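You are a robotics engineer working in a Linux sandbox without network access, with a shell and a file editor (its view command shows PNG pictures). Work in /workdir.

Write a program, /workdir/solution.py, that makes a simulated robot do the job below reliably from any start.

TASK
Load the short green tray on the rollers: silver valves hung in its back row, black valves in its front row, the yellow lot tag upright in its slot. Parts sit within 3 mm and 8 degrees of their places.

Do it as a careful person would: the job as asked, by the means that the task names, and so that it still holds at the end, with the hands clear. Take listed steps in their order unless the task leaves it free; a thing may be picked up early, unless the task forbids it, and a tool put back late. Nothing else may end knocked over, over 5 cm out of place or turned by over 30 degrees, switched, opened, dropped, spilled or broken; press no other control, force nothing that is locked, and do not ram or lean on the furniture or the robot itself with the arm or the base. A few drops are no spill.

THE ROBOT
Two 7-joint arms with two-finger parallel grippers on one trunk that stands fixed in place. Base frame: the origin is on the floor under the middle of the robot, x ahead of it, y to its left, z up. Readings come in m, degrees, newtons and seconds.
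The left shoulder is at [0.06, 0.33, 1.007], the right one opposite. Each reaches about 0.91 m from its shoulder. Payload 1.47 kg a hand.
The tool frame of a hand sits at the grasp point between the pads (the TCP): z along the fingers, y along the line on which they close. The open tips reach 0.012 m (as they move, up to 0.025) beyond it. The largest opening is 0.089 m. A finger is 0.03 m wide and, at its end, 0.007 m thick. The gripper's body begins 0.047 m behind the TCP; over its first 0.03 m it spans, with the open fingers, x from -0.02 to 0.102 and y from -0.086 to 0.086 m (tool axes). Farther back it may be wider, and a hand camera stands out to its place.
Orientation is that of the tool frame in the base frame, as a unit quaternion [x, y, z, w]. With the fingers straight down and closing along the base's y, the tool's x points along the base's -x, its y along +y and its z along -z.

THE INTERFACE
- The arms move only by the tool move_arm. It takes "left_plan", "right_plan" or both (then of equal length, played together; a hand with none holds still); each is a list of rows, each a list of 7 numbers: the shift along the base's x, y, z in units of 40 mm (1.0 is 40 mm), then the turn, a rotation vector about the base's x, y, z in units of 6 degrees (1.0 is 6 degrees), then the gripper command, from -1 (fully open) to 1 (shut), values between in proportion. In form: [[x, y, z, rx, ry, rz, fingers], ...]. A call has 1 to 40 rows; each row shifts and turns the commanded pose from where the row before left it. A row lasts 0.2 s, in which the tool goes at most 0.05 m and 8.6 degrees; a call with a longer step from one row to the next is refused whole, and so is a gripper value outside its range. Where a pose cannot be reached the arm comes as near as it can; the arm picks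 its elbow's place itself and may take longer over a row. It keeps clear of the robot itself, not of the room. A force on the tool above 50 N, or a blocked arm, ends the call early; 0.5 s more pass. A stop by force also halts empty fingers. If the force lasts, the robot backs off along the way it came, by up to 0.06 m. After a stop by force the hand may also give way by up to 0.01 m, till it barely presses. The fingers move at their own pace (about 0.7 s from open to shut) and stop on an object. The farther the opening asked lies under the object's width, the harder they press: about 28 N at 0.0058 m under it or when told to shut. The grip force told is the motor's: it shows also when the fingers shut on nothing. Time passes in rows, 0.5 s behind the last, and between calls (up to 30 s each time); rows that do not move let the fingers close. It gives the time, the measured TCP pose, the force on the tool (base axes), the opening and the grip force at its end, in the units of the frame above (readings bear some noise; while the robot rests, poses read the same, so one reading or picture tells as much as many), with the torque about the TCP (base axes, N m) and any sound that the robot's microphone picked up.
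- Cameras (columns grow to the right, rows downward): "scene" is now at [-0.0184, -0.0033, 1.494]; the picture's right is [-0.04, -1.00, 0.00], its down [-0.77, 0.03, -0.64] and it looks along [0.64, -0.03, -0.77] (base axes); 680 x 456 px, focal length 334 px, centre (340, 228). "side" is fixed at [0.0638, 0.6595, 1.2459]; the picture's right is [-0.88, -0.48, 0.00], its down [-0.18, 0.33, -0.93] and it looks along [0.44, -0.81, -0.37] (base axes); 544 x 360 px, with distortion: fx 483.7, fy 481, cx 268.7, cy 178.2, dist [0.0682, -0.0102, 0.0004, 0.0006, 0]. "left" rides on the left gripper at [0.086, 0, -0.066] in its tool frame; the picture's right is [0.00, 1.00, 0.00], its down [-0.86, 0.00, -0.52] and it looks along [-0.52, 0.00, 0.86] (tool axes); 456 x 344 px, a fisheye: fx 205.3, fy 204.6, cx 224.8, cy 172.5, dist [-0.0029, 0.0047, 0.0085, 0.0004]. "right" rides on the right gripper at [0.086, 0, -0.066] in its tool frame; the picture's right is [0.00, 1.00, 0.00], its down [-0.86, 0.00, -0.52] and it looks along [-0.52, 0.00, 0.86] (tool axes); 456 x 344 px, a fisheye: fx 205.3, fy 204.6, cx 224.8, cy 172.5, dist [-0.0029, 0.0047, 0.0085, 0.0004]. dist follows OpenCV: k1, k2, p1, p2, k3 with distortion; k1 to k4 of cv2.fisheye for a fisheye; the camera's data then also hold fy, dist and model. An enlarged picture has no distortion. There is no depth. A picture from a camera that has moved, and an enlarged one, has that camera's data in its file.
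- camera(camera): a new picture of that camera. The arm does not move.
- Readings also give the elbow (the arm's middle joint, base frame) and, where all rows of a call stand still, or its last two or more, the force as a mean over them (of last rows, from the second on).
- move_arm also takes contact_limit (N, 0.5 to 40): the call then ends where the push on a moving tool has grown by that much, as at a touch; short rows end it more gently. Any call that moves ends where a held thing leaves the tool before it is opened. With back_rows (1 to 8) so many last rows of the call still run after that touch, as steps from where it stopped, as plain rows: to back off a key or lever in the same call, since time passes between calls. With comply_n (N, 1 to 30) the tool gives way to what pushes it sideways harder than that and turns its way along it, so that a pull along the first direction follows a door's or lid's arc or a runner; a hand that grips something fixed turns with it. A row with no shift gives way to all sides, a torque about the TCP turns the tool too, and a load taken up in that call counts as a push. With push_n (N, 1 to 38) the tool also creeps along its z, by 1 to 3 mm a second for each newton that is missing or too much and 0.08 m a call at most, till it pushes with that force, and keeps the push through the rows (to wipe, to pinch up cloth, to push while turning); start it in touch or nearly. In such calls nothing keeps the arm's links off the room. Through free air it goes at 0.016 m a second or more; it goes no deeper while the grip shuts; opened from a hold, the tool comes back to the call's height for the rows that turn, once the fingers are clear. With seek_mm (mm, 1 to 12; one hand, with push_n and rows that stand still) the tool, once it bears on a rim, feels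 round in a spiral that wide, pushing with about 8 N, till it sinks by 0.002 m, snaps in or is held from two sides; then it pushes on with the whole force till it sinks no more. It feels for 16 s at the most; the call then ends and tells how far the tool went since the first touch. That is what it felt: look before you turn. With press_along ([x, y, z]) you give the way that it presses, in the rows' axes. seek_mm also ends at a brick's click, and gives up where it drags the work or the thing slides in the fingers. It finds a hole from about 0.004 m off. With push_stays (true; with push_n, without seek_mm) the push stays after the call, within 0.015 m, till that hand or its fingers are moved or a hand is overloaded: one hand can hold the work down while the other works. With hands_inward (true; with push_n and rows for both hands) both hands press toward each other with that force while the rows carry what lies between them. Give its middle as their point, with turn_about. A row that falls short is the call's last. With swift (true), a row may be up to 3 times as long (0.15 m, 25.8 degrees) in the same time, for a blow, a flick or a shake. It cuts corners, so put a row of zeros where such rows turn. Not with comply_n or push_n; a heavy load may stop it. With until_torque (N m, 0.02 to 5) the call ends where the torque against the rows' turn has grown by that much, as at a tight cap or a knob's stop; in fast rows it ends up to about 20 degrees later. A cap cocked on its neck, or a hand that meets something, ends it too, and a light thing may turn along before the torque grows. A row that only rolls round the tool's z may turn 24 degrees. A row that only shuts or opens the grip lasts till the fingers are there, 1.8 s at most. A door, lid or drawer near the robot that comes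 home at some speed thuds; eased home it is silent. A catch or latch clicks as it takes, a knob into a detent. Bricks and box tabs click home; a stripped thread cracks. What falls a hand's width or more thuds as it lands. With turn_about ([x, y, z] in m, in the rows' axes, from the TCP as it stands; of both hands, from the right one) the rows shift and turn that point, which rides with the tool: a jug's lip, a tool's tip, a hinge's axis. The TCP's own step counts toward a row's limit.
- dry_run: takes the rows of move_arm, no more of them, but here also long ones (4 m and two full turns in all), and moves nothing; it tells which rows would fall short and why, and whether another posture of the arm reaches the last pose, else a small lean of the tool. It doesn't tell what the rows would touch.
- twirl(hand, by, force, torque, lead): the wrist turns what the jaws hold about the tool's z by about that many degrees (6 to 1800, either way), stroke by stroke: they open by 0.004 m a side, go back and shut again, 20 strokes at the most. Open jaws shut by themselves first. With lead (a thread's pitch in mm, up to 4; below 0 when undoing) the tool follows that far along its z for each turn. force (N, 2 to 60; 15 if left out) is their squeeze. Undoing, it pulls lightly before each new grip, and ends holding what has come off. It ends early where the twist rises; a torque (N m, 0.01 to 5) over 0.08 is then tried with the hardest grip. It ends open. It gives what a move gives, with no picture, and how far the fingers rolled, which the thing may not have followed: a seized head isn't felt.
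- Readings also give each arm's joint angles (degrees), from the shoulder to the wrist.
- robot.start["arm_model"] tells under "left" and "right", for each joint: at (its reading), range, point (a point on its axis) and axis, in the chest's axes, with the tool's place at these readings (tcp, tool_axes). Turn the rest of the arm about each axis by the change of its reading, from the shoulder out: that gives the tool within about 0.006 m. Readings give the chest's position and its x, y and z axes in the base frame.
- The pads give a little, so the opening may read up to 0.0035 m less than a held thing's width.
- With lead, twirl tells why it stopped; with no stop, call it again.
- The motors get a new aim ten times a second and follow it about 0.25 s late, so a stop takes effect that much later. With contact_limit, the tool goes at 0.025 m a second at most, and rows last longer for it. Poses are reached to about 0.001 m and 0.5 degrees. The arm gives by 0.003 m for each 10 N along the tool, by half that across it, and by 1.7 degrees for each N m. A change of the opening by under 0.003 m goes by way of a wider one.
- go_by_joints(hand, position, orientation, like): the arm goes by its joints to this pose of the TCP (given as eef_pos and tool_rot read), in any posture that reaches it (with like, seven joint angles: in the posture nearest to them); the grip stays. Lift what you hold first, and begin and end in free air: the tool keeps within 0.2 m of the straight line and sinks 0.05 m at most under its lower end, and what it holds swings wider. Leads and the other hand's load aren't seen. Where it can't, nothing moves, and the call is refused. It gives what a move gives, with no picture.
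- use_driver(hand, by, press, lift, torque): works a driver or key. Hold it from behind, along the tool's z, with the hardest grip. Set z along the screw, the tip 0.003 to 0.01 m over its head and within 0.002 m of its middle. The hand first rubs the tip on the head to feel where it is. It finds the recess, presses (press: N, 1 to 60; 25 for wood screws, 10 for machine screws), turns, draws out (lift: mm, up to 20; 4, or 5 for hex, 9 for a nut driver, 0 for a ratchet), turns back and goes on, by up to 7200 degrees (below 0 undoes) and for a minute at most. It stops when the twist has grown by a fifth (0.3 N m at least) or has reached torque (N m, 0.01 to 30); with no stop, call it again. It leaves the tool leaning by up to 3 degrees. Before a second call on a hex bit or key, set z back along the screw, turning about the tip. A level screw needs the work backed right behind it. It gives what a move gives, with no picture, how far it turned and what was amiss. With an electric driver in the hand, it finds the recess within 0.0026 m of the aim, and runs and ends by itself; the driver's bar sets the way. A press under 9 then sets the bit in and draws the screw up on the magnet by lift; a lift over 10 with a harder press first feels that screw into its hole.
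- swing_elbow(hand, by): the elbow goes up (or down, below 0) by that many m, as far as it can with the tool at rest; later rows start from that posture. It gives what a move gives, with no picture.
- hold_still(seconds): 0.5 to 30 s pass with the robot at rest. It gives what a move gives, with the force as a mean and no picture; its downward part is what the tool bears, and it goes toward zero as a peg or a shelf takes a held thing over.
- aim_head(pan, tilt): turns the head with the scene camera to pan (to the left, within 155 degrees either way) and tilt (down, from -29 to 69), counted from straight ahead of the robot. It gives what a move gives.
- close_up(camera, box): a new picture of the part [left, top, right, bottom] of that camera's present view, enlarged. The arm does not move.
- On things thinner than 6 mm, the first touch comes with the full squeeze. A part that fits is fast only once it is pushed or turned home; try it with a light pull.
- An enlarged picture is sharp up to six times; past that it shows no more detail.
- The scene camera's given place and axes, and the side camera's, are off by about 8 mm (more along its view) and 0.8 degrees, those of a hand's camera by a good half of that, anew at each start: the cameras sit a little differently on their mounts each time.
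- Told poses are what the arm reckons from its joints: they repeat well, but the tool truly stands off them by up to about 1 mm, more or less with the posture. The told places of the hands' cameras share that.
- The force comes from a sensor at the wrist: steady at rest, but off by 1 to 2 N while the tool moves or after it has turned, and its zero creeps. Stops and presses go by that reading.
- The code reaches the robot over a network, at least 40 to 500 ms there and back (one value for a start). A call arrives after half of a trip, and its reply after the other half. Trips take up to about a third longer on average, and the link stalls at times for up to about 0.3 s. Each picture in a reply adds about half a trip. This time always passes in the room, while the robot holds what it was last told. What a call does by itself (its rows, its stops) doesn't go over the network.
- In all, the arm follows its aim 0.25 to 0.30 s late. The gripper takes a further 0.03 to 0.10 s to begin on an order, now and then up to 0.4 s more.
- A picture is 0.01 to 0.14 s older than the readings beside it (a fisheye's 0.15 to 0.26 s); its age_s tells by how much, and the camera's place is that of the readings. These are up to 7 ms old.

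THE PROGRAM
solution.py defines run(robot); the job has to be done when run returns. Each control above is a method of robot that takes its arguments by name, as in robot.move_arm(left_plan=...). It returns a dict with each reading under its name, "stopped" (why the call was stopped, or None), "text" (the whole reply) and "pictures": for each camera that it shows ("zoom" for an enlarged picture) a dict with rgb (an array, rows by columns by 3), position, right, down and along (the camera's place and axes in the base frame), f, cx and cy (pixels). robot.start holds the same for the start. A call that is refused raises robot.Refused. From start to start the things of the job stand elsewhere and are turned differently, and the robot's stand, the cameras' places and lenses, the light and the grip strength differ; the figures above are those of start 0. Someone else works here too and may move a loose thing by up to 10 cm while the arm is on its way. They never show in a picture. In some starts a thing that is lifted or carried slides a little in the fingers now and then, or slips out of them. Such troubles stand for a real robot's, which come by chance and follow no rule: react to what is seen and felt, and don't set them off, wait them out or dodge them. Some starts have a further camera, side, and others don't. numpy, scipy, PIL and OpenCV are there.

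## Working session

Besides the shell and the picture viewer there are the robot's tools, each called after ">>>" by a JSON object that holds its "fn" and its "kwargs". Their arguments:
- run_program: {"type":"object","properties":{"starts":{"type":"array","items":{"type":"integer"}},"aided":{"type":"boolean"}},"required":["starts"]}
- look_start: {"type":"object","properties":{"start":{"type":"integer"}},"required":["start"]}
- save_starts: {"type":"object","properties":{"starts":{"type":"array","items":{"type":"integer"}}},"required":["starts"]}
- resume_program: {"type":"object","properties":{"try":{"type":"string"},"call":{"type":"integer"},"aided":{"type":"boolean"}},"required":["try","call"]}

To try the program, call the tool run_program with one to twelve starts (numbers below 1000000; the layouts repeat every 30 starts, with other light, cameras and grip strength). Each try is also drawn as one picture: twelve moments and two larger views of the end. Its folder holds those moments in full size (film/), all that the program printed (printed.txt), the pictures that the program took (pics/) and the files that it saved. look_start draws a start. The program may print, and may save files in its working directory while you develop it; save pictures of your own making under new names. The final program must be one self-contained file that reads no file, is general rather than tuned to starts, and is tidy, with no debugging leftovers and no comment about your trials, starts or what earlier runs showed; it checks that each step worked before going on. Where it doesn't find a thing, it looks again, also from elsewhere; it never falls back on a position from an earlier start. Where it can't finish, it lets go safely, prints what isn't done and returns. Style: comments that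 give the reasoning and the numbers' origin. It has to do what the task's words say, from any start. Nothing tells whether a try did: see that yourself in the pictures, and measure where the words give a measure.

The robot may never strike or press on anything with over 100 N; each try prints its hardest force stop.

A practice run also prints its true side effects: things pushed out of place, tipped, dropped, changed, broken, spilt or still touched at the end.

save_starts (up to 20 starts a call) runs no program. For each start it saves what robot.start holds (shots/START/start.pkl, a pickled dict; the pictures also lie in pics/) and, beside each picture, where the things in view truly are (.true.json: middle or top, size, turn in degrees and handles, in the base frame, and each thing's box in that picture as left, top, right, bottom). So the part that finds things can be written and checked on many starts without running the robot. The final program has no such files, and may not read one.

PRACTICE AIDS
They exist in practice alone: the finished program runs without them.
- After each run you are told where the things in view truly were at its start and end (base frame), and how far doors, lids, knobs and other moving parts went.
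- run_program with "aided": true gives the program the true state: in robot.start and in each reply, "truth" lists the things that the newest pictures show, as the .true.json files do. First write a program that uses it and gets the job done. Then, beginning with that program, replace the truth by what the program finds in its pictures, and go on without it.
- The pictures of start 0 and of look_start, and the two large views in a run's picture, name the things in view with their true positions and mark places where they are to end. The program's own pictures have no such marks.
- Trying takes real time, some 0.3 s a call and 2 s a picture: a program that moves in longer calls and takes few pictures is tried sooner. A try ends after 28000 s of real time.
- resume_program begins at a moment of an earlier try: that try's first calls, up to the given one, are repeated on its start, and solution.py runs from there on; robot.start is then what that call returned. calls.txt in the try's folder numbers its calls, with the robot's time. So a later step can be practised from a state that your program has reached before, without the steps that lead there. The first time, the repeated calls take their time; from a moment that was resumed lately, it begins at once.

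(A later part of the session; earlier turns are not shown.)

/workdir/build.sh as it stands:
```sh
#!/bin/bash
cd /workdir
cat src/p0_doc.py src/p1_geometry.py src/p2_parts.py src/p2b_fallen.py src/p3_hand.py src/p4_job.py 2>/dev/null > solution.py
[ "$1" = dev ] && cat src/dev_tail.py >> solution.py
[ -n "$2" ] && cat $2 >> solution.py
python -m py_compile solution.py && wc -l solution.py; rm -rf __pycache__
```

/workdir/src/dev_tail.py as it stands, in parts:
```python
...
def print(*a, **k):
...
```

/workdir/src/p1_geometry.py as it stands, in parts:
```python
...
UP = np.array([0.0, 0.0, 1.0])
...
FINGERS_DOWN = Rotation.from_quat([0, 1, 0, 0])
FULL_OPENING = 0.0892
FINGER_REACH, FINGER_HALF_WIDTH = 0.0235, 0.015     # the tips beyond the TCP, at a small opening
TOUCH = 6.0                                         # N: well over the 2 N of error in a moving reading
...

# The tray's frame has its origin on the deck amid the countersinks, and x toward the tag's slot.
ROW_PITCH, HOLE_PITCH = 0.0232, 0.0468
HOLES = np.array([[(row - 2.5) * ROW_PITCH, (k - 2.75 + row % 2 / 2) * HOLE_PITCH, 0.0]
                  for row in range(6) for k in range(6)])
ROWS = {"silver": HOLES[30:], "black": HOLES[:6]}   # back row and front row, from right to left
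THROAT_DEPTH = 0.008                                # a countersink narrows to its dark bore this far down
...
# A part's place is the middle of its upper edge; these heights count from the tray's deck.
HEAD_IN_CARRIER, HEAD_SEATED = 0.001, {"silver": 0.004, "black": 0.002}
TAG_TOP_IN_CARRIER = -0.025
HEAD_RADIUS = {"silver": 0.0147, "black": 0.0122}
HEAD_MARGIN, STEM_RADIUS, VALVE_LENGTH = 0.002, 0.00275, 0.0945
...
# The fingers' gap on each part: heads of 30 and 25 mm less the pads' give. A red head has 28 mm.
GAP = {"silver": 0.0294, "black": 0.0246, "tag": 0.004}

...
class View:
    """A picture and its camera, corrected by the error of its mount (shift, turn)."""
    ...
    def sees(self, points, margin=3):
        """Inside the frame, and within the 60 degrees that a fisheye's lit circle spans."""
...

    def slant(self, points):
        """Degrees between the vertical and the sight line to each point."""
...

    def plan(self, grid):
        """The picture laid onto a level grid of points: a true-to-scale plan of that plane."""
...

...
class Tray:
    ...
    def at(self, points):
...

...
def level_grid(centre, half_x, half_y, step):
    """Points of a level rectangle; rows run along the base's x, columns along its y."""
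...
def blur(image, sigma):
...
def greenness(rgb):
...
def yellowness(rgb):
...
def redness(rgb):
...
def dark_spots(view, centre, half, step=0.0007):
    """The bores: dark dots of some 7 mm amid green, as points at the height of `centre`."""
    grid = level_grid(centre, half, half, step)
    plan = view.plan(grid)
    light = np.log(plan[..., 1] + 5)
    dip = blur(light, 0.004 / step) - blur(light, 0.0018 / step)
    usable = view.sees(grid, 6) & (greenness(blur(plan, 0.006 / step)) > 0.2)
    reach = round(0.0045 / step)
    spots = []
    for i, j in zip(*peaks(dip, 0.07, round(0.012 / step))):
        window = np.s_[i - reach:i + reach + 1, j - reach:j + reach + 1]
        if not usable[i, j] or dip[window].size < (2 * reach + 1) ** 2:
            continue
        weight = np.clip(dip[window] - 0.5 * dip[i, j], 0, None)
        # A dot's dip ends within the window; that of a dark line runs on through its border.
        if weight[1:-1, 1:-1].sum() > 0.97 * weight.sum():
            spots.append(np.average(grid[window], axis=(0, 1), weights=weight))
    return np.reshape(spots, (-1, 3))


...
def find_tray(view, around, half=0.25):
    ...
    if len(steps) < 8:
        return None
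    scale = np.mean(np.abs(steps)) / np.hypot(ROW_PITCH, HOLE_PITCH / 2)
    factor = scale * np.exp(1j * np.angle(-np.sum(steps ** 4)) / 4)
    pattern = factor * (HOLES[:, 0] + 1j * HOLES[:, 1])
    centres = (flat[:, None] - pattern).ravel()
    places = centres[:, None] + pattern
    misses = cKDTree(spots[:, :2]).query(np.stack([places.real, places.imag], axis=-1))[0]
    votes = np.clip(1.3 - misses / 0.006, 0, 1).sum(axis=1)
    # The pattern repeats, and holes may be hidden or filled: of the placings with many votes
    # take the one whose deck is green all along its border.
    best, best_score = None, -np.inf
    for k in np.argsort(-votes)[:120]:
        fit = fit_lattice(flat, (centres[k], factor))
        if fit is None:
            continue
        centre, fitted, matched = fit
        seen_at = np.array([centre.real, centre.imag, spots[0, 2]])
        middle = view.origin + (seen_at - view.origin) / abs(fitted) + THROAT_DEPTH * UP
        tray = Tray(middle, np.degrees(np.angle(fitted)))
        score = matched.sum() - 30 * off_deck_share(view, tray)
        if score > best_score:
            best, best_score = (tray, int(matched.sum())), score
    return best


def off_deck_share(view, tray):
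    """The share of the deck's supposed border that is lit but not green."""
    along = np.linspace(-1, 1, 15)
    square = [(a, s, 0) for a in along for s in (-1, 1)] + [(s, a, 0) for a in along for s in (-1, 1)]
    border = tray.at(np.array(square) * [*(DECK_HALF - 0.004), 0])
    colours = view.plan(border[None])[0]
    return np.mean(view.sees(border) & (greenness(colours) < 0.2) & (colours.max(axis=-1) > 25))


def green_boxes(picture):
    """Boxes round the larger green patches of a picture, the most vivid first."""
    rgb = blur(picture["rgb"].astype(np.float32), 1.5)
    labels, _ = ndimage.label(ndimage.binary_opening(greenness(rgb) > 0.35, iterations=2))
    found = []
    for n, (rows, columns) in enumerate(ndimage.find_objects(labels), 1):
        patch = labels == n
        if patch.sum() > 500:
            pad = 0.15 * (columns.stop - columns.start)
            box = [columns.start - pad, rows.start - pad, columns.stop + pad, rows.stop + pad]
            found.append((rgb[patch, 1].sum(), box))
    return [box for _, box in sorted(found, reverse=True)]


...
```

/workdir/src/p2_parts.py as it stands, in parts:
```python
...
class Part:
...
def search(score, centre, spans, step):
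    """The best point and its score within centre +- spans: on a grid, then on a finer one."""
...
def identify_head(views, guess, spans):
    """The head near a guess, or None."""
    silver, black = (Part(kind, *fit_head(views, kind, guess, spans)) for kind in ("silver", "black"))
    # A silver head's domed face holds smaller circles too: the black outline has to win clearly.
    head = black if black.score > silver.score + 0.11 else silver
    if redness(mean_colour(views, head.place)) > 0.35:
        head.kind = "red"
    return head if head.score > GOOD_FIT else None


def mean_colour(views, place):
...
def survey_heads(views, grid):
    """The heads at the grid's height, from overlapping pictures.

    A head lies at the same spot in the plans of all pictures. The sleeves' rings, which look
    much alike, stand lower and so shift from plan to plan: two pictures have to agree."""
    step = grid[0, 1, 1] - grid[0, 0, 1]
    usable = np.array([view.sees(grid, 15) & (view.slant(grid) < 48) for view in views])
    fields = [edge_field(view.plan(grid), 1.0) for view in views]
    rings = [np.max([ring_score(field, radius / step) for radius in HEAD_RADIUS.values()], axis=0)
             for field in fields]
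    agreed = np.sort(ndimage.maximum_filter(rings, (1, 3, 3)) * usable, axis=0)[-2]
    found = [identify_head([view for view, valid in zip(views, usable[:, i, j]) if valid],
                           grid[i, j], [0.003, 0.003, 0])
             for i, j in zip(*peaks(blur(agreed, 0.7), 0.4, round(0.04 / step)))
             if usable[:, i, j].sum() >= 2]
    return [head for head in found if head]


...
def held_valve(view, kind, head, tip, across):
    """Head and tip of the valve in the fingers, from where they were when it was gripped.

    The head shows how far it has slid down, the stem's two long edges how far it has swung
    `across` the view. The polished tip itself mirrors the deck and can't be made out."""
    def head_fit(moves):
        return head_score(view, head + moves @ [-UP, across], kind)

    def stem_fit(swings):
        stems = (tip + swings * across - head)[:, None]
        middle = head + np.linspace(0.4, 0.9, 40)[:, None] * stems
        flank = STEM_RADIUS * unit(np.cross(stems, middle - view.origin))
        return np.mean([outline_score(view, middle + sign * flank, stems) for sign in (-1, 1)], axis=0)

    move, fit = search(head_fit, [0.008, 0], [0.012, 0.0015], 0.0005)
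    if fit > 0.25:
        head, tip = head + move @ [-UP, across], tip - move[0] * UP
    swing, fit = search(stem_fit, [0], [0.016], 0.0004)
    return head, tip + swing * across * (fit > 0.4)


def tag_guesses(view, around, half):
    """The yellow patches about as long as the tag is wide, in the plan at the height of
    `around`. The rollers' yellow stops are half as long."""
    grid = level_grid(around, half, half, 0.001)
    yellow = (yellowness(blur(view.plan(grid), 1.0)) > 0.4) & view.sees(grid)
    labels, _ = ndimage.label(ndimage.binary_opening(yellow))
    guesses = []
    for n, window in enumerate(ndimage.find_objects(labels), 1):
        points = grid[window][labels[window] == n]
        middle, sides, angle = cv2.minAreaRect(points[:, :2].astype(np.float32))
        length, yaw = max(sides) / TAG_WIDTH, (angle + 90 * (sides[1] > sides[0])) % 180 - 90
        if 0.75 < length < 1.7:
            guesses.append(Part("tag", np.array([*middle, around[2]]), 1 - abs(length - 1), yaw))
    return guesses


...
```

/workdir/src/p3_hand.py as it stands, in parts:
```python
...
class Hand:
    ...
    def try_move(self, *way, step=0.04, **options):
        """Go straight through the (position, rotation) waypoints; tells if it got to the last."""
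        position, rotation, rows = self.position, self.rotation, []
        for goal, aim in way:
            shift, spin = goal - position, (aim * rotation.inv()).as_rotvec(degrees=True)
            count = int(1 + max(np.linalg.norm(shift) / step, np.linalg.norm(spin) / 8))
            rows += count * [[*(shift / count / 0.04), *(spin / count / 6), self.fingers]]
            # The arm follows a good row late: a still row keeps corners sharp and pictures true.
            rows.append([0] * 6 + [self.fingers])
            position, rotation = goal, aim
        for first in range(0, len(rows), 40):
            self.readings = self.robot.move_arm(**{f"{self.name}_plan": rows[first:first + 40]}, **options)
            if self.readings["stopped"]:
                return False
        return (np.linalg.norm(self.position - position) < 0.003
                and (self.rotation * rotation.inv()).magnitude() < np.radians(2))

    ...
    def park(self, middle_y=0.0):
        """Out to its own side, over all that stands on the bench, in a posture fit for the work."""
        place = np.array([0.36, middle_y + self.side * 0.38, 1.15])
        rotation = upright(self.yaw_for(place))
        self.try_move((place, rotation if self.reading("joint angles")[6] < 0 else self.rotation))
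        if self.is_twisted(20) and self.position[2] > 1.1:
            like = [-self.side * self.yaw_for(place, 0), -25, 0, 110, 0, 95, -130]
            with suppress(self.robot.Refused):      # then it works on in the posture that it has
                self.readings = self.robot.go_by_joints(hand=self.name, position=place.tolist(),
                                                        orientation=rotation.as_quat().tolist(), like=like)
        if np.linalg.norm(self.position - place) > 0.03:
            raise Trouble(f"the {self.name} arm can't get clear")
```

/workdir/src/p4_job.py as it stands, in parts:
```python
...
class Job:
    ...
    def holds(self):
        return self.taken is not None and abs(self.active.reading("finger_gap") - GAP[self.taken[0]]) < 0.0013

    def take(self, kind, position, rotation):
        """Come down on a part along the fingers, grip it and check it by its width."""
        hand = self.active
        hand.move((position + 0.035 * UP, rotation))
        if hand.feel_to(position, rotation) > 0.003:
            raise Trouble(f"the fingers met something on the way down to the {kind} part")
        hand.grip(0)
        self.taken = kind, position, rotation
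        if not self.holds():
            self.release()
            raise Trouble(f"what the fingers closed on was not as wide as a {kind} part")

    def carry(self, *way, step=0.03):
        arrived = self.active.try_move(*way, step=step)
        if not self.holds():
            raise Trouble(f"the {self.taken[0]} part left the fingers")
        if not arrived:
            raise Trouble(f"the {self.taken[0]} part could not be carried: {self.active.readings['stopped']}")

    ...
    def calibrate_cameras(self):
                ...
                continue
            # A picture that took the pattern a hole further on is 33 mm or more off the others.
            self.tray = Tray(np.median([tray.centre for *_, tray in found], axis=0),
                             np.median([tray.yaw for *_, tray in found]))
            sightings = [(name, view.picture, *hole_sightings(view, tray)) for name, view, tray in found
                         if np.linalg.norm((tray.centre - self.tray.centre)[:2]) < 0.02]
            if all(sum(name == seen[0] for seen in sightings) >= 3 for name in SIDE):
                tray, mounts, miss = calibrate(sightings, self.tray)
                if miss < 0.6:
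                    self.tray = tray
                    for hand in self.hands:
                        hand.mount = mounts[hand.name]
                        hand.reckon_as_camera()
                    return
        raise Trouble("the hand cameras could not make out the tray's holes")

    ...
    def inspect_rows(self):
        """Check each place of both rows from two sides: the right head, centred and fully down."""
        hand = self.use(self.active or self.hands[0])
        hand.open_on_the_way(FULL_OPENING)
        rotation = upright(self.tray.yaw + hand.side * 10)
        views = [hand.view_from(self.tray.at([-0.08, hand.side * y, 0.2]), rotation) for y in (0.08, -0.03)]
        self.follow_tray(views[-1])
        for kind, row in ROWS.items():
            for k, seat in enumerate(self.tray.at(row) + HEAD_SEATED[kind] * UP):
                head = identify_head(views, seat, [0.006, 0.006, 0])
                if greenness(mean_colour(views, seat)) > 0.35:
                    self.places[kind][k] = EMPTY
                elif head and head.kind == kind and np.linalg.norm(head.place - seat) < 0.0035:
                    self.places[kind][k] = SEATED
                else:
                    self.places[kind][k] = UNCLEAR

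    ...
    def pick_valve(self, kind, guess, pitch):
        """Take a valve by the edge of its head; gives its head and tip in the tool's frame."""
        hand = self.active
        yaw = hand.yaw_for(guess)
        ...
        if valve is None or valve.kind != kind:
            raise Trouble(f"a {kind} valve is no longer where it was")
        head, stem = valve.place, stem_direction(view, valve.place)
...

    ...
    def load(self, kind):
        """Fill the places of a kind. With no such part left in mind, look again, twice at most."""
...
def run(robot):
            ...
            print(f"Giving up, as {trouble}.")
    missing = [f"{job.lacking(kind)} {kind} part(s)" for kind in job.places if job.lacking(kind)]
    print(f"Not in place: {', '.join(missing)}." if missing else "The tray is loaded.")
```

View /workdir/runs/013_start35/film.png

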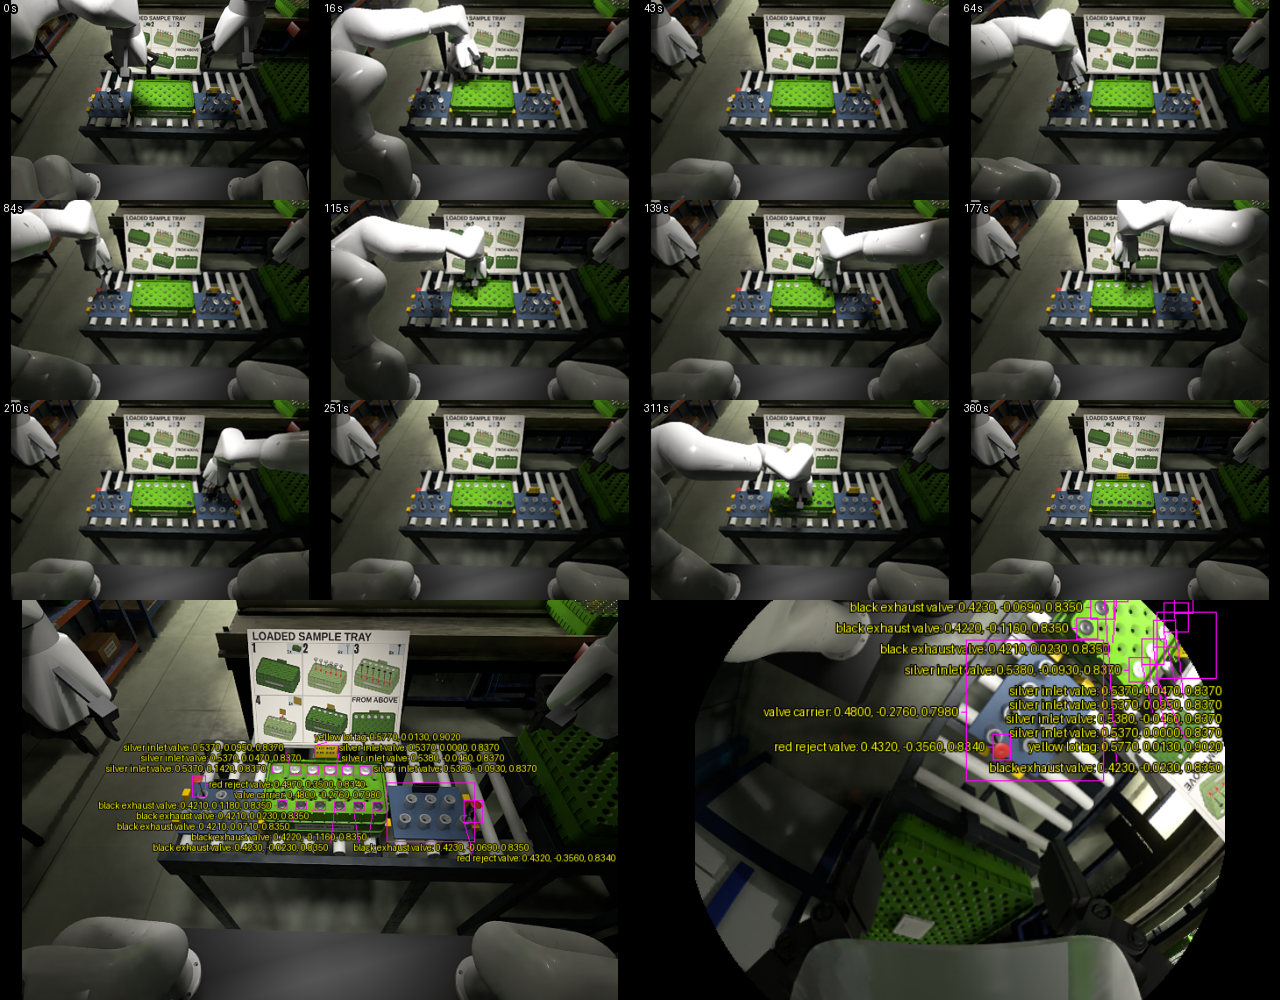

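```bash
cd /workdir && cat tmp/lib.py | head -40; cat > tmp/colours.py <<'E'
import sys, glob, pickle, numpy as np
src = "".join(open(f"src/{n}.py").read() for n in ("p0_doc","p1_geometry","p2_parts","p3_hand","p4_job"))
exec(src)
G=[];S=[];B=[];Rd=[];Y=[];RS=[]
for f in sorted(glob.glob("runs/013_*/log.pkl")+glob.glob("runs/010_*/log.pkl")):
    log = pickle.load(open(f,"rb"))
    for e in log:
        if e["cam"]=="scene" or not e["tray"] or not e["mounts"]: continue
        v = View(e["pic"], e["mounts"][e["cam"]]); t = Tray(*e["tray"])
        if e["tag"]=="inspect_rows":
            for h in t.at(HOLES[6:30]):
                if v.sees(h): G.append(greenness(mean_colour([v],h)))
            for kind,row in ROWS.items():
                for h in t.at(row):
                    if v.sees(h): (S if "silver" in kind else B).append(greenness(mean_colour([v],h+0.003*UP)))
        if e["tag"]=="survey":
            for th in e["truth"] or []:
                c=np.array(th["centre"]) if "centre" in th else None
                if c is None: continue
                if "valve" in th["name"] and "carrier" not in th["name"]:
                    top=np.array([*c[:2], t.centre[2]+0.001])
                    if v.sees(top,15) and v.slant(top)<48: (Rd if "red" in th["name"] else RS).append(redness(mean_colour([v],top)))
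                if "tag" in th["name"] and v.sees(c,15):
                    Y.append(np.percentile(yellowness(v.plan(level_grid(c,0.01,0.02,0.001))),90))
for n,a in dict(deck=G,silver=S,black=B,red=Rd,notred=RS,tag=Y).items():
    print(n,len(a),np.round(np.percentile(a,[0,1,10,50,90,99,100]),2))
E
python tmp/colours.py; awk 'length>120{print FILENAME": "FNR": "length}' src/p*.py
```

```text
import sys,glob,pickle,time
for f in ('p1_geometry','p2_parts'): exec(open(f'/workdir/src/{f}.py').read())
np.set_printoptions(precision=1,suppress=True,linewidth=170)
CAMERA_IN_TOOL = np.array([0.0864, 0.0, -0.0655])
def toolpose(l):
    R=Rotation.from_quat(l['st'][l['cam']+'_tool_rot']); return l['pic']['position']-R.apply(CAMERA_IN_TOOL),R
deck 480 [0.18 0.37 0.51 0.58 0.63 0.64 0.65]
silver 120 [-0.11 -0.08 -0.07 -0.    0.08  0.12  0.13]
black 120 [-0.12 -0.11 -0.1  -0.05  0.03  0.05  0.07]
red 130 [0.49 0.5  0.54 0.6  0.66 0.68 0.68]
notred 752 [-0.1  -0.1  -0.02  0.02  0.06  0.11  0.11]
tag 65 [0.6  0.6  0.61 0.65 0.67 0.69 0.69]
```

```bash
cd /workdir && cp -r src tmp/src_v2 && python - <<'E'
import re
def edit(path, pairs):
    s = open(path).read()
    for a, b in pairs:
        assert s.count(a) == 1, (path, a, s.count(a))
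        s = s.replace(a, b)
    open(path, "w").write(s)

edit("src/p1_geometry.py", [
("FULL_OPENING = 0.0892\nFINGER_REACH, FINGER_HALF_WIDTH = 0.0235, 0.015     # the tips beyond the TCP, at a small opening",
 "FULL_OPENING = 0.0892                               # as the gap reads it\nFINGER_REACH, FINGER_HALF_WIDTH = 0.0235, 0.015     # the tips beyond the TCP, at a small opening"),
("# The tray's frame has its origin", 'SILVER, BLACK, RED, TAG = "silver valve", "black valve", "red valve", "lot tag"\n\n# The tray\'s frame has its origin'),
('ROWS = {"silver": HOLES[30:], "black": HOLES[:6]}   # back', 'ROWS = {SILVER: HOLES[30:], BLACK: HOLES[:6]}       # back'),
('{"silver": 0.004, "black": 0.002}', '{SILVER: 0.004, BLACK: 0.002}'),
('{"silver": 0.0147, "black": 0.0122}', '{SILVER: 0.0147, BLACK: 0.0122}'),
('GAP = {"silver": 0.0294, "black": 0.0246, "tag": 0.004}',
 'GAP = {SILVER: 0.0294, BLACK: 0.0246, TAG: 0.004}\nGAP_TOLERANCE = 0.0013                              # short of what tells a red head from a silver one\n\n'
 '# The green deck, a red head and the yellow tag each measure about 0.6 in their colour, bare metal\n'
 '# about 0. A third of that still shows where blur, glare or a bore thins the colour.\nCOLOURED, TINGED = 0.35, 0.2'),
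("(greenness(blur(plan, 0.006 / step)) > 0.2)", "(greenness(blur(plan, 0.006 / step)) > TINGED)"),
("(greenness(colours) < 0.2)", "(greenness(colours) < TINGED)"),
("greenness(rgb) > 0.35", "greenness(rgb) > COLOURED"),
('"""The bores: dark dots of some 7 mm amid green, as points at the height of `centre`."""',
 '"""The bores, as points at the height of `centre`: dots of some 7 mm amid green that are\n    darker than their surroundings by at least 7 %, which is well over the pictures\' grain."""'),
("    votes = np.clip(1.3 - misses / 0.006, 0, 1).sum(axis=1)\n",
 "    votes = np.clip(1.3 - misses / 0.006, 0, 1).sum(axis=1)     # whole within 2 mm, none from 8 mm on\n"),
("        middle = view.origin + (seen_at",
 "        # A pattern that looks too large in this plane is that much nearer to the camera.\n        middle = view.origin + (seen_at"),
])

edit("src/p2_parts.py", [
('for kind in ("silver", "black"))', 'for kind in (SILVER, BLACK))'),
('> 0.35:\n        head.kind = "red"', '> COLOURED:\n        head.kind = RED'),
('Part("tag", ', 'Part(TAG, '),
("    usable = np.array([view.sees(grid, 15)", "    # Seen much flatter than at 45 degrees, a head's margin and glare spoil its circle.\n    usable = np.array([view.sees(grid, 15)"),
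("    move, fit = search(head_fit,", "    # The pads hide part of the head, so less of its outline has to do. What isn't seen stays as it was.\n    move, fit = search(head_fit,"),
("(yellowness(blur(view.plan(grid), 1.0)) > 0.4)", "(yellowness(blur(view.plan(grid), 1.0)) > 0.4)"),
])

edit("src/p3_hand.py", [
('        """Go straight through the (position, rotation) waypoints; tells if it got to the last."""',
 '        """Go straight through the (position, rotation) waypoints; tells if it got to the last.\n\n'
 '        A row\'s units are 40 mm and 6 degrees; it may take 50 mm and 8.6 degrees, a call 40 rows."""'),
("        like = [", "        like = ["),
])

s = open("src/p4_job.py").read()
for a, b in (('"silver"', "SILVER"), ('"black"', "BLACK"), ('"tag"', "TAG")):
    s = s.replace(a, b)
s = s.replace("{kind} part(s)", "x {kind}").replace("{kind} part", "{kind}").replace("{kind} valve", "{kind}").replace("{self.taken[0]} part", "{self.taken[0]}")
open("src/p4_job.py", "w").write(s)
edit("src/p4_job.py", [
("GAP[self.taken[0]]) < 0.0013", "GAP[self.taken[0]]) < GAP_TOLERANCE"),
("greenness(mean_colour(views, seat)) > 0.35", "greenness(mean_colour(views, seat)) > COLOURED"),
("                if miss < 0.6:\n", "                if miss < 0.6:      # pixels: about half a millimetre on the deck\n"),
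("        for kind, row in ROWS.items():\n", "        # The task allows 3 mm; half a millimetre more is what these whole pictures may err by.\n        for kind, row in ROWS.items():\n"),
])
E
./build.sh && grep -n '"silver"\|"black"\|"tag"\|"red"' solution.py; awk 'length>120{print FILENAME": "FNR": "length}' solution.py; python -m pyflakes solution.py 2>&1 | head; sed -n 14,70p solution.py
```

```text
1027 solution.py
python3.13: No module named pyflakes
from contextlib import suppress
from dataclasses import dataclass
from functools import cached_property

import cv2
import numpy as np
from scipy import ndimage
from scipy.optimize import least_squares
from scipy.spatial import cKDTree
from scipy.spatial.transform import Rotation

UP = np.array([0.0, 0.0, 1.0])

# ---- The robot ----

SIDE = {"left": 1, "right": -1}
SHOULDER_X, SHOULDER_Y = 0.06, 0.33
FINGERS_DOWN = Rotation.from_quat([0, 1, 0, 0])
FULL_OPENING = 0.0892                               # as the gap reads it
FINGER_REACH, FINGER_HALF_WIDTH = 0.0235, 0.015     # the tips beyond the TCP, at a small opening
TOUCH = 6.0                                         # N: well over the 2 N of error in a moving reading

# Parts of a hand camera's picture (radians below its middle, half size): the ground ahead of
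# the fingers, wide and near, and what the fingers hold.
WIDE_PART, NEAR_PART, HELD_PART = (-0.16, 0.535), (-0.21, 0.39), (0.11, 0.46)

# ---- The things: their sizes come from triangulation in the hand cameras' pictures ----

SILVER, BLACK, RED, TAG = "silver valve", "black valve", "red valve", "lot tag"

# The tray's frame has its origin on the deck amid the countersinks, and x toward the tag's slot.
ROW_PITCH, HOLE_PITCH = 0.0232, 0.0468
HOLES = np.array([[(row - 2.5) * ROW_PITCH, (k - 2.75 + row % 2 / 2) * HOLE_PITCH, 0.0]
                  for row in range(6) for k in range(6)])
ROWS = {SILVER: HOLES[30:], BLACK: HOLES[:6]}       # back row and front row, from right to left
THROAT_DEPTH = 0.008                                # a countersink narrows to its dark bore this far down
DECK_HALF, RIM_HEIGHT = np.array([0.081, 0.149]), 0.010
SLOT_MOUTH, SLOT_DEPTH = np.array([0.0968, 0.0, 0.015]), 0.025
CARRIER_Y = 0.29                                    # a carrier stands on the rollers at either end

# A part's place is the middle of its upper edge; these heights count from the tray's deck.
HEAD_IN_CARRIER, HEAD_SEATED = 0.001, {SILVER: 0.004, BLACK: 0.002}
TAG_TOP_IN_CARRIER = -0.025
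HEAD_RADIUS = {SILVER: 0.0147, BLACK: 0.0122}
HEAD_MARGIN, STEM_RADIUS, VALVE_LENGTH = 0.002, 0.00275, 0.0945
SLEEVE_RADII, SLEEVE_UNDER_HEAD = (0.011, 0.0142), 0.060
TAG_WIDTH, TAG_HEIGHT = 0.060, 0.065

# The fingers' gap on each part: heads of 30 and 25 mm less the pads' give. A red head has 28 mm.
GAP = {SILVER: 0.0294, BLACK: 0.0246, TAG: 0.004}
GAP_TOLERANCE = 0.0013                              # short of what tells a red head from a silver one

# The green deck, a red head and the yellow tag each measure about 0.6 in their colour, bare metal
# about 0. A third of that still shows where blur, glare or a bore thins the colour.
COLOURED, TINGED = 0.35, 0.2
```

```bash
cd /workdir && python - <<'E'
p="src/p4_job.py"; s=open(p).read()
a="        # The task allows 3 mm; half a millimetre more is what these whole pictures may err by.\n"
assert a in s
s=s.replace(a,"        # A head that is down centres itself in its countersink; 3.5 mm allow for pixels of 1 mm.\n")
open(p,"w").write(s)
E
./build.sh && md5sum solution.py && cp solution.py tmp/solution_clean_a.py && python - <<'E'
import ast,builtins
src=open('/workdir/solution.py').read(); t=ast.parse(src)
names={n.id for n in ast.walk(t) if isinstance(n,ast.Name) and isinstance(n.ctx,ast.Load)}|{n.attr for n in ast.walk(t) if isinstance(n,ast.Attribute)}
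defs={n.id for b in t.body for n in ast.walk(b) if isinstance(b,ast.Assign) and isinstance(n,ast.Name) and isinstance(n.ctx,ast.Store)}|{n.name for n in ast.walk(t) if isinstance(n,(ast.FunctionDef,ast.ClassDef))}
print("unused:",sorted(defs-names))
E
```

```text
1027 solution.py
7c74e5dc423cabe005b0914abb4f0c9c  solution.py
unused: ['__init__']
```

>>> {"fn": "run_program", "kwargs": {"starts": [12,13,14,15,16,17,18,19,20,21,22,23]}}

```text
start 12: the program ran to its end; ended at 371 s after 229 calls; force stops 0; side effects: none; picture: runs/014_start12/film.png
truly, at the start (base frame, m): silver inlet valve middle [0.332, 0.377, 0.834], turned -180.0 degrees; black exhaust valve middle [0.332, 0.325, 0.834], turned -180.0 degrees; black exhaust valve middle [0.332, 0.273, 0.834], turned -180.0 degrees; silver inlet valve middle [0.332, 0.221, 0.834], turned -180.0 degrees; silver inlet valve middle [0.397, 0.299, 0.834], turned -180.0 degrees; black exhaust valve middle [0.397, 0.247, 0.834], turned -180.0 degrees; black exhaust valve middle [0.332, -0.199, 0.834], turned -180.0 degrees; silver inlet valve middle [0.332, -0.251, 0.834], turned -180.0 degrees; silver inlet valve middle [0.332, -0.303, 0.834], turned -180.0 degrees; black exhaust valve middle [0.397, -0.225, 0.834], turned -180.0 degrees; black exhaust valve middle [0.397, -0.277, 0.834], turned -180.0 degrees; silver inlet valve middle [0.397, -0.329, 0.834], turned -180.0 degrees; yellow lot tag middle [0.45, -0.275, 0.822], turned -90.0 degrees; red reject valve middle [0.332, -0.355, 0.834], turned -180.0 degrees; valve carrier middle [0.38, -0.275, 0.798], turned -90.0 degrees; short green tray middle [0.388, 0.013, 0.835], turned -90.0 degrees
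truly, at the end (base frame, m): silver inlet valve middle [0.44, 0.045, 0.837], turned 126.0 degrees; black exhaust valve middle [0.322, 0.022, 0.835], turned 119.0 degrees; black exhaust valve middle [0.324, 0.069, 0.835], turned 150.0 degrees; silver inlet valve middle [0.437, 0.139, 0.837], turned 147.0 degrees; silver inlet valve middle [0.438, 0.091, 0.837], turned 135.0 degrees; black exhaust valve middle [0.324, 0.116, 0.835], turned 150.0 degrees; black exhaust valve middle [0.322, -0.118, 0.835], turned -152.0 degrees; silver inlet valve middle [0.438, -0.094, 0.837], turned -150.0 degrees; silver inlet valve middle [0.438, -0.047, 0.837], turned -134.0 degrees; black exhaust valve middle [0.323, -0.072, 0.835], turned -146.0 degrees; black exhaust valve middle [0.322, -0.025, 0.835], turned -143.0 degrees; silver inlet valve middle [0.437, -0.001, 0.837], turned -125.0 degrees; yellow lot tag middle [0.477, 0.011, 0.902], turned -90.0 degrees; red reject valve middle [0.332, -0.358, 0.834], turned -180.0 degrees; red reject valve middle [0.397, 0.348, 0.834], turned -180.0 degrees; valve carrier middle [0.38, -0.278, 0.798], turned -90.0 degrees
truly, parts that move: eighth track roller turns from 0 (shut) to 360 (open) degrees: -0 at the start, -10.7 to -0 on the way, -8.9 at the end; ninth track roller turns from 0 (shut) to 360 (open) degrees: -0 at the start, -10.7 to -0 on the way, -10.7 at the end; tenth track roller turns from 0 (shut) to 360 (open) degrees: -0 at the start, -10.6 to -0 on the way, -10.6 at the end; seventh track roller turns from 0 (shut) to 360 (open) degrees: -0 at the start, -10.7 to -0 on the way, -8.9 at the end; sixth track roller turns from 0 (shut) to 360 (open) degrees: -0 at the start, -9 to -0 on the way, -8.9 at the end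; fifth track roller turns from 0 (shut) to 360 (open) degrees: -0 at the start, -9.1 to -0 on the way, -9.1 at the end; fourth track roller turns from 0 (shut) to 360 (open) degrees: -0 at the start, -9.5 to -0 on the way, -9.5 at the end; third track roller turns from 0 (shut) to 360 (open) degrees: -0 at the start, -9.5 to -0 on the way, -9.5 at the end
The tray is loaded.

start 13: the program ran to its end; ended at 342 s after 227 calls; force stops 0; side effects: none; picture: runs/014_start13/film.png
truly, at the start (base frame, m): silver inlet valve middle [0.332, 0.327, 0.834], turned -180.0 degrees; black exhaust valve middle [0.332, 0.275, 0.834], turned -180.0 degrees; black exhaust valve middle [0.332, 0.223, 0.834], turned -180.0 degrees; silver inlet valve middle [0.332, 0.171, 0.834], turned -180.0 degrees; silver inlet valve middle [0.397, 0.249, 0.834], turned -180.0 degrees; black exhaust valve middle [0.397, 0.197, 0.834], turned -180.0 degrees; black exhaust valve middle [0.332, -0.249, 0.834], turned -180.0 degrees; silver inlet valve middle [0.332, -0.301, 0.834], turned -180.0 degrees; silver inlet valve middle [0.332, -0.353, 0.834], turned -180.0 degrees; black exhaust valve middle [0.397, -0.275, 0.834], turned -180.0 degrees; black exhaust valve middle [0.397, -0.327, 0.834], turned -180.0 degrees; silver inlet valve middle [0.397, -0.379, 0.834], turned -180.0 degrees; yellow lot tag middle [0.45, -0.325, 0.822], turned -90.0 degrees; red reject valve middle [0.332, -0.405, 0.834], turned -180.0 degrees; short green tray middle [0.387, -0.037, 0.835], turned -90.0 degrees; red reject valve middle [0.397, 0.301, 0.834], turned -180.0 degrees
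truly, at the end (base frame, m): silver inlet valve middle [0.438, 0.001, 0.837], turned 127.0 degrees; black exhaust valve middle [0.32, -0.023, 0.835], turned 158.0 degrees; black exhaust valve middle [0.321, 0.024, 0.835], turned 141.0 degrees; silver inlet valve middle [0.437, 0.095, 0.837], turned 166.0 degrees; silver inlet valve middle [0.436, 0.048, 0.837], turned 151.0 degrees; black exhaust valve middle [0.32, 0.071, 0.835], turned 137.0 degrees; black exhaust valve middle [0.321, -0.164, 0.835], turned -146.0 degrees; silver inlet valve middle [0.437, -0.14, 0.837], turned -138.0 degrees; silver inlet valve middle [0.437, -0.093, 0.837], turned -120.0 degrees; black exhaust valve middle [0.32, -0.117, 0.835], turned -148.0 degrees; black exhaust valve middle [0.321, -0.068, 0.835], turned -123.0 degrees; silver inlet valve middle [0.437, -0.046, 0.837], turned -128.0 degrees; yellow lot tag middle [0.477, -0.034, 0.902], turned -90.0 degrees; red reject valve middle [0.331, -0.406, 0.834], turned -180.0 degrees; red reject valve middle [0.397, 0.299, 0.834], turned -180.0 degrees; valve carrier middle [0.379, -0.326, 0.798], turned -90.0 degrees
truly, parts that move: eighth track roller turns from 0 (shut) to 360 (open) degrees: -0 at the start, -0 to 10.6 on the way, 10.3 at the end; ninth track roller turns from 0 (shut) to 360 (open) degrees: -0 at the start, -0 to 4.1 on the way, 4.1 at the end; tenth track roller turns from 0 (shut) to 360 (open) degrees: -0 at the start, -3.7 to -0 on the way, -3.7 at the end; seventh track roller turns from 0 (shut) to 360 (open) degrees: -0 at the start, -0 to 10.3 on the way, 10.3 at the end; sixth track roller turns from 0 (shut) to 360 (open) degrees: -0 at the start, -0 to 10.3 on the way, 10.3 at the end; fifth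 track roller turns from 0 (shut) to 360 (open) degrees: -0 at the start, -3.3 to -0 on the way, -3.3 at the end; fourth track roller turns from 0 (shut) to 360 (open) degrees: -0 at the start, -3.3 to -0 on the way, -3.3 at the end; third track roller turns from 0 (shut) to 360 (open) degrees: -0 at the start, -3.3 to -0 on the way, -3.3 at the end
The tray is loaded.

start 14: the program ran to its end; ended at 388 s after 261 calls; force stops 0; side effects: none; picture: runs/014_start14/film.png
truly, at the start (base frame, m): silver inlet valve middle [0.382, 0.327, 0.834], turned -180.0 degrees; black exhaust valve middle [0.382, 0.275, 0.834], turned -180.0 degrees; black exhaust valve middle [0.382, 0.223, 0.834], turned -180.0 degrees; silver inlet valve middle [0.382, 0.171, 0.834], turned -180.0 degrees; silver inlet valve middle [0.447, 0.249, 0.834], turned -180.0 degrees; black exhaust valve middle [0.447, 0.197, 0.834], turned -180.0 degrees; black exhaust valve middle [0.382, -0.249, 0.834], turned -180.0 degrees; silver inlet valve middle [0.382, -0.301, 0.834], turned -180.0 degrees; silver inlet valve middle [0.382, -0.353, 0.834], turned -180.0 degrees; black exhaust valve middle [0.447, -0.275, 0.834], turned -180.0 degrees; black exhaust valve middle [0.447, -0.327, 0.834], turned -180.0 degrees; silver inlet valve middle [0.447, -0.379, 0.834], turned -180.0 degrees; yellow lot tag middle [0.5, -0.325, 0.822], turned -90.0 degrees; short green tray middle [0.437, -0.037, 0.835], turned -90.0 degrees; red reject valve middle [0.447, 0.301, 0.834], turned -180.0 degrees; red reject valve middle [0.382, -0.405, 0.834], turned -180.0 degrees
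truly, at the end (base frame, m): silver inlet valve middle [0.487, -0.001, 0.837], turned 127.0 degrees; black exhaust valve middle [0.371, 0.023, 0.835], turned 145.0 degrees; black exhaust valve middle [0.37, -0.024, 0.835], turned 144.0 degrees; silver inlet valve middle [0.487, 0.093, 0.837], turned 156.0 degrees; silver inlet valve middle [0.486, 0.046, 0.837], turned 146.0 degrees; black exhaust valve middle [0.371, 0.069, 0.835], turned 144.0 degrees; black exhaust valve middle [0.372, -0.164, 0.835], turned -147.0 degrees; silver inlet valve middle [0.487, -0.141, 0.837], turned -135.0 degrees; silver inlet valve middle [0.488, -0.094, 0.837], turned -123.0 degrees; black exhaust valve middle [0.371, -0.118, 0.835], turned -140.0 degrees; black exhaust valve middle [0.372, -0.071, 0.835], turned -121.0 degrees; silver inlet valve middle [0.487, -0.047, 0.837], turned -124.0 degrees; yellow lot tag middle [0.528, -0.036, 0.902], turned -90.0 degrees; red reject valve middle [0.382, -0.408, 0.834], turned -180.0 degrees; red reject valve middle [0.447, 0.3, 0.834], turned -180.0 degrees; valve carrier middle [0.43, -0.328, 0.798], turned -90.0 degrees
truly, parts that move: eighth track roller turns from 0 (shut) to 360 (open) degrees: -0 at the start, -3.8 to 4.4 on the way, 4.4 at the end; ninth track roller turns from 0 (shut) to 360 (open) degrees: -0 at the start, -3.8 to -0 on the way, -3.3 at the end; seventh track roller turns from 0 (shut) to 360 (open) degrees: -0 at the start, -3.8 to 4.4 on the way, 4.4 at the end; sixth track roller turns from 0 (shut) to 360 (open) degrees: -0 at the start, -2.6 to 4.4 on the way, 4.4 at the end; fifth track roller turns from 0 (shut) to 360 (open) degrees: -0 at the start, -10.7 to -0 on the way, -10.7 at the end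; fourth track roller turns from 0 (shut) to 360 (open) degrees: -0 at the start, -10.7 to -0 on the way, -10.7 at the end; third track roller turns from 0 (shut) to 360 (open) degrees: -0 at the start, -10.7 to -0 on the way, -10.7 at the end; eleventh track roller turns from 0 (shut) to 360 (open) degrees: -0 at the start, -2.9 to -0 on the way, -2 at the end
Trying again, as the black valve left the fingers.
The tray is loaded.

start 15: the program ran to its end; ended at 346 s after 230 calls; force stops 0; side effects: none; picture: runs/014_start15/film.png
truly, at the start (base frame, m): silver inlet valve middle [0.332, 0.377, 0.834], turned -180.0 degrees; black exhaust valve middle [0.332, 0.325, 0.834], turned -180.0 degrees; black exhaust valve middle [0.332, 0.273, 0.834], turned -180.0 degrees; silver inlet valve middle [0.332, 0.221, 0.834], turned -180.0 degrees; silver inlet valve middle [0.397, 0.299, 0.834], turned -180.0 degrees; black exhaust valve middle [0.397, 0.247, 0.834], turned -180.0 degrees; black exhaust valve middle [0.332, -0.199, 0.834], turned -180.0 degrees; silver inlet valve middle [0.332, -0.251, 0.834], turned -180.0 degrees; silver inlet valve middle [0.332, -0.303, 0.834], turned -180.0 degrees; black exhaust valve middle [0.397, -0.225, 0.834], turned -180.0 degrees; black exhaust valve middle [0.397, -0.277, 0.834], turned -180.0 degrees; silver inlet valve middle [0.397, -0.329, 0.834], turned -180.0 degrees; yellow lot tag middle [0.45, -0.275, 0.822], turned -90.0 degrees; short green tray middle [0.388, 0.013, 0.835], turned -90.0 degrees; red reject valve middle [0.397, 0.351, 0.834], turned -180.0 degrees; red reject valve middle [0.332, -0.355, 0.834], turned -180.0 degrees
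truly, at the end (base frame, m): silver inlet valve middle [0.437, 0.049, 0.837], turned 129.0 degrees; black exhaust valve middle [0.322, 0.025, 0.835], turned 126.0 degrees; black exhaust valve middle [0.322, 0.071, 0.835], turned 152.0 degrees; silver inlet valve middle [0.436, 0.143, 0.837], turned 141.0 degrees; silver inlet valve middle [0.436, 0.096, 0.837], turned 138.0 degrees; black exhaust valve middle [0.322, 0.12, 0.835], turned 149.0 degrees; black exhaust valve middle [0.32, -0.116, 0.835], turned -150.0 degrees; silver inlet valve middle [0.438, -0.093, 0.837], turned -147.0 degrees; silver inlet valve middle [0.436, -0.045, 0.837], turned -136.0 degrees; black exhaust valve middle [0.32, -0.069, 0.835], turned -147.0 degrees; black exhaust valve middle [0.322, -0.022, 0.835], turned -145.0 degrees; silver inlet valve middle [0.437, 0.002, 0.837], turned -122.0 degrees; yellow lot tag middle [0.478, 0.014, 0.902], turned -90.0 degrees; red reject valve middle [0.332, -0.357, 0.834], turned -180.0 degrees; red reject valve middle [0.397, 0.348, 0.834], turned -180.0 degrees; valve carrier middle [0.38, -0.277, 0.798], turned -90.0 degrees
truly, parts that move: eighth track roller turns from 0 (shut) to 360 (open) degrees: -0 at the start, -4.9 to 2.8 on the way, 2.8 at the end; ninth track roller turns from 0 (shut) to 360 (open) degrees: -0 at the start, -4.9 to 0.5 on the way, -4.9 at the end; seventh track roller turns from 0 (shut) to 360 (open) degrees: -0 at the start, -4.9 to 2.9 on the way, 2.8 at the end; sixth track roller turns from 0 (shut) to 360 (open) degrees: -0 at the start, -3.6 to 2.8 on the way, 2.8 at the end; fifth track roller turns from 0 (shut) to 360 (open) degrees: -0 at the start, -8.2 to -0 on the way, -8.2 at the end; fourth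 track roller turns from 0 (shut) to 360 (open) degrees: -0 at the start, -8.3 to 0.4 on the way, -8.3 at the end; third track roller turns from 0 (shut) to 360 (open) degrees: -0 at the start, -8.3 to -0 on the way, -8.3 at the end; eleventh track roller turns from 0 (shut) to 360 (open) degrees: -0 at the start, -10.7 to -0 on the way, -10.7 at the end
The tray is loaded.

start 16: the program ran to its end; ended at 345 s after 230 calls; force stops 0; side effects: none; picture: runs/014_start16/film.png
truly, at the start (base frame, m): silver inlet valve middle [0.432, 0.227, 0.834], turned -180.0 degrees; black exhaust valve middle [0.432, 0.175, 0.834], turned -180.0 degrees; black exhaust valve middle [0.432, 0.123, 0.834], turned -180.0 degrees; silver inlet valve middle [0.432, 0.071, 0.834], turned -180.0 degrees; silver inlet valve middle [0.497, 0.149, 0.834], turned -180.0 degrees; black exhaust valve middle [0.497, 0.097, 0.834], turned -180.0 degrees; black exhaust valve middle [0.432, -0.349, 0.834], turned -180.0 degrees; silver inlet valve middle [0.432, -0.401, 0.834], turned -180.0 degrees; silver inlet valve middle [0.432, -0.453, 0.834], turned -180.0 degrees; black exhaust valve middle [0.497, -0.375, 0.834], turned -180.0 degrees; black exhaust valve middle [0.497, -0.427, 0.834], turned -180.0 degrees; silver inlet valve middle [0.497, -0.479, 0.834], turned -180.0 degrees; yellow lot tag middle [0.55, -0.425, 0.822], turned -90.0 degrees; short green tray middle [0.487, -0.137, 0.835], turned -90.0 degrees; red reject valve middle [0.497, 0.201, 0.834], turned -180.0 degrees; red reject valve middle [0.432, -0.505, 0.834], turned -180.0 degrees
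truly, at the end (base frame, m): silver inlet valve middle [0.537, -0.1, 0.837], turned 146.0 degrees; black exhaust valve middle [0.422, -0.124, 0.835], turned 146.0 degrees; black exhaust valve middle [0.422, -0.078, 0.835], turned 160.0 degrees; silver inlet valve middle [0.537, -0.006, 0.837], turned 174.0 degrees; silver inlet valve middle [0.538, -0.054, 0.837], turned 148.0 degrees; black exhaust valve middle [0.422, -0.031, 0.835], turned 159.0 degrees; black exhaust valve middle [0.42, -0.264, 0.835], turned -124.0 degrees; silver inlet valve middle [0.537, -0.241, 0.837], turned -138.0 degrees; silver inlet valve middle [0.538, -0.193, 0.837], turned -116.0 degrees; black exhaust valve middle [0.42, -0.217, 0.835], turned -126.0 degrees; black exhaust valve middle [0.422, -0.171, 0.835], turned -123.0 degrees; silver inlet valve middle [0.537, -0.146, 0.837], turned -107.0 degrees; yellow lot tag middle [0.578, -0.135, 0.902], turned -90.0 degrees; red reject valve middle [0.432, -0.508, 0.834], turned 180.0 degrees; red reject valve middle [0.497, 0.199, 0.834], turned -180.0 degrees; valve carrier middle [0.48, -0.428, 0.798], turned -90.0 degrees
truly, parts that move: eighth track roller turns from 0 (shut) to 360 (open) degrees: -0 at the start, -4.5 to 8.4 on the way, 8.4 at the end; ninth track roller turns from 0 (shut) to 360 (open) degrees: -0 at the start, -4.5 to 2.5 on the way, 2.4 at the end; tenth track roller turns from 0 (shut) to 360 (open) degrees: -0 at the start, -5.2 to -0 on the way, -5.2 at the end; seventh track roller turns from 0 (shut) to 360 (open) degrees: -0 at the start, -1.7 to 8.4 on the way, 8.4 at the end; sixth track roller turns from 0 (shut) to 360 (open) degrees: -0 at the start, -1.7 to 8.4 on the way, 8.4 at the end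; fourth track roller turns from 0 (shut) to 360 (open) degrees: -0 at the start, -10.8 to 0.6 on the way, -10.6 at the end; third track roller turns from 0 (shut) to 360 (open) degrees: -0 at the start, -10.7 to -0 on the way, -10.6 at the end; eleventh track roller turns from 0 (shut) to 360 (open) degrees: -0 at the start, -5.2 to -0 on the way, -5.1 at the end
The tray is loaded.

start 17: the program ran to its end; ended at 347 s after 228 calls; force stops 0; side effects: none; picture: runs/014_start17/film.png
truly, at the start (base frame, m): silver inlet valve middle [0.432, 0.277, 0.834], turned -180.0 degrees; black exhaust valve middle [0.432, 0.225, 0.834], turned -180.0 degrees; black exhaust valve middle [0.432, 0.173, 0.834], turned -180.0 degrees; silver inlet valve middle [0.432, 0.121, 0.834], turned -180.0 degrees; silver inlet valve middle [0.497, 0.199, 0.834], turned -180.0 degrees; black exhaust valve middle [0.497, 0.147, 0.834], turned -180.0 degrees; black exhaust valve middle [0.432, -0.299, 0.834], turned -180.0 degrees; silver inlet valve middle [0.432, -0.351, 0.834], turned -180.0 degrees; silver inlet valve middle [0.432, -0.403, 0.834], turned -180.0 degrees; black exhaust valve middle [0.497, -0.325, 0.834], turned -180.0 degrees; black exhaust valve middle [0.497, -0.377, 0.834], turned -180.0 degrees; silver inlet valve middle [0.497, -0.429, 0.834], turned -180.0 degrees; yellow lot tag middle [0.55, -0.375, 0.822], turned -90.0 degrees; red reject valve middle [0.432, -0.455, 0.834], turned -180.0 degrees; short green tray middle [0.487, -0.087, 0.835], turned -90.0 degrees; valve carrier middle [0.48, -0.375, 0.798], turned -90.0 degrees
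truly, at the end (base frame, m): silver inlet valve middle [0.537, -0.052, 0.837], turned 144.0 degrees; black exhaust valve middle [0.422, -0.075, 0.835], turned 146.0 degrees; black exhaust valve middle [0.422, -0.03, 0.835], turned 145.0 degrees; silver inlet valve middle [0.537, 0.043, 0.837], turned 163.0 degrees; silver inlet valve middle [0.537, -0.004, 0.837], turned 144.0 degrees; black exhaust valve middle [0.42, 0.019, 0.835], turned 145.0 degrees; black exhaust valve middle [0.421, -0.216, 0.835], turned -137.0 degrees; silver inlet valve middle [0.538, -0.192, 0.837], turned -121.0 degrees; silver inlet valve middle [0.538, -0.145, 0.837], turned -131.0 degrees; black exhaust valve middle [0.421, -0.168, 0.835], turned -122.0 degrees; black exhaust valve middle [0.422, -0.122, 0.835], turned -124.0 degrees; silver inlet valve middle [0.538, -0.098, 0.837], turned -124.0 degrees; yellow lot tag middle [0.577, -0.086, 0.902], turned -90.0 degrees; red reject valve middle [0.432, -0.456, 0.834], turned -180.0 degrees; red reject valve middle [0.497, 0.251, 0.834], turned -180.0 degrees; valve carrier middle [0.48, -0.376, 0.798], turned -90.0 degrees
truly, parts that move: eighth track roller turns from 0 (shut) to 360 (open) degrees: -0 at the start, -3.1 to 3.6 on the way, 2.3 at the end; ninth track roller turns from 0 (shut) to 360 (open) degrees: -0 at the start, -3.1 to 3.6 on the way, 2.6 at the end; tenth track roller turns from 0 (shut) to 360 (open) degrees: -0 at the start, -0.1 to 0.6 on the way, -0.1 at the end; seventh track roller turns from 0 (shut) to 360 (open) degrees: -0 at the start, -0 to 2.6 on the way, 2.3 at the end; sixth track roller turns from 0 (shut) to 360 (open) degrees: -0 at the start, -0 to 2.3 on the way, 2.3 at the end; fifth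 track roller turns from 0 (shut) to 360 (open) degrees: -0 at the start, -4.3 to -0 on the way, -4.3 at the end; fourth track roller turns from 0 (shut) to 360 (open) degrees: -0 at the start, -4.3 to -0 on the way, -4.2 at the end; third track roller turns from 0 (shut) to 360 (open) degrees: -0 at the start, -4.3 to -0 on the way, -4.3 at the end
The tray is loaded.

start 18: the program ran to its end; ended at 406 s after 230 calls; force stops 0; side effects: none; picture: runs/014_start18/film.png
truly, at the start (base frame, m): silver inlet valve middle [0.432, 0.327, 0.834], turned -180.0 degrees; black exhaust valve middle [0.432, 0.275, 0.834], turned -180.0 degrees; black exhaust valve middle [0.432, 0.223, 0.834], turned -180.0 degrees; silver inlet valve middle [0.432, 0.171, 0.834], turned -180.0 degrees; silver inlet valve middle [0.497, 0.249, 0.834], turned -180.0 degrees; black exhaust valve middle [0.497, 0.197, 0.834], turned -180.0 degrees; black exhaust valve middle [0.432, -0.249, 0.834], turned -180.0 degrees; silver inlet valve middle [0.432, -0.301, 0.834], turned -180.0 degrees; silver inlet valve middle [0.432, -0.353, 0.834], turned -180.0 degrees; black exhaust valve middle [0.497, -0.275, 0.834], turned -180.0 degrees; black exhaust valve middle [0.497, -0.327, 0.834], turned -180.0 degrees; silver inlet valve middle [0.497, -0.379, 0.834], turned -180.0 degrees; yellow lot tag middle [0.55, -0.325, 0.822], turned -90.0 degrees; red reject valve middle [0.497, 0.301, 0.834], turned -180.0 degrees; short green tray middle [0.487, -0.037, 0.835], turned -90.0 degrees; valve carrier middle [0.48, 0.251, 0.798], turned -90.0 degrees
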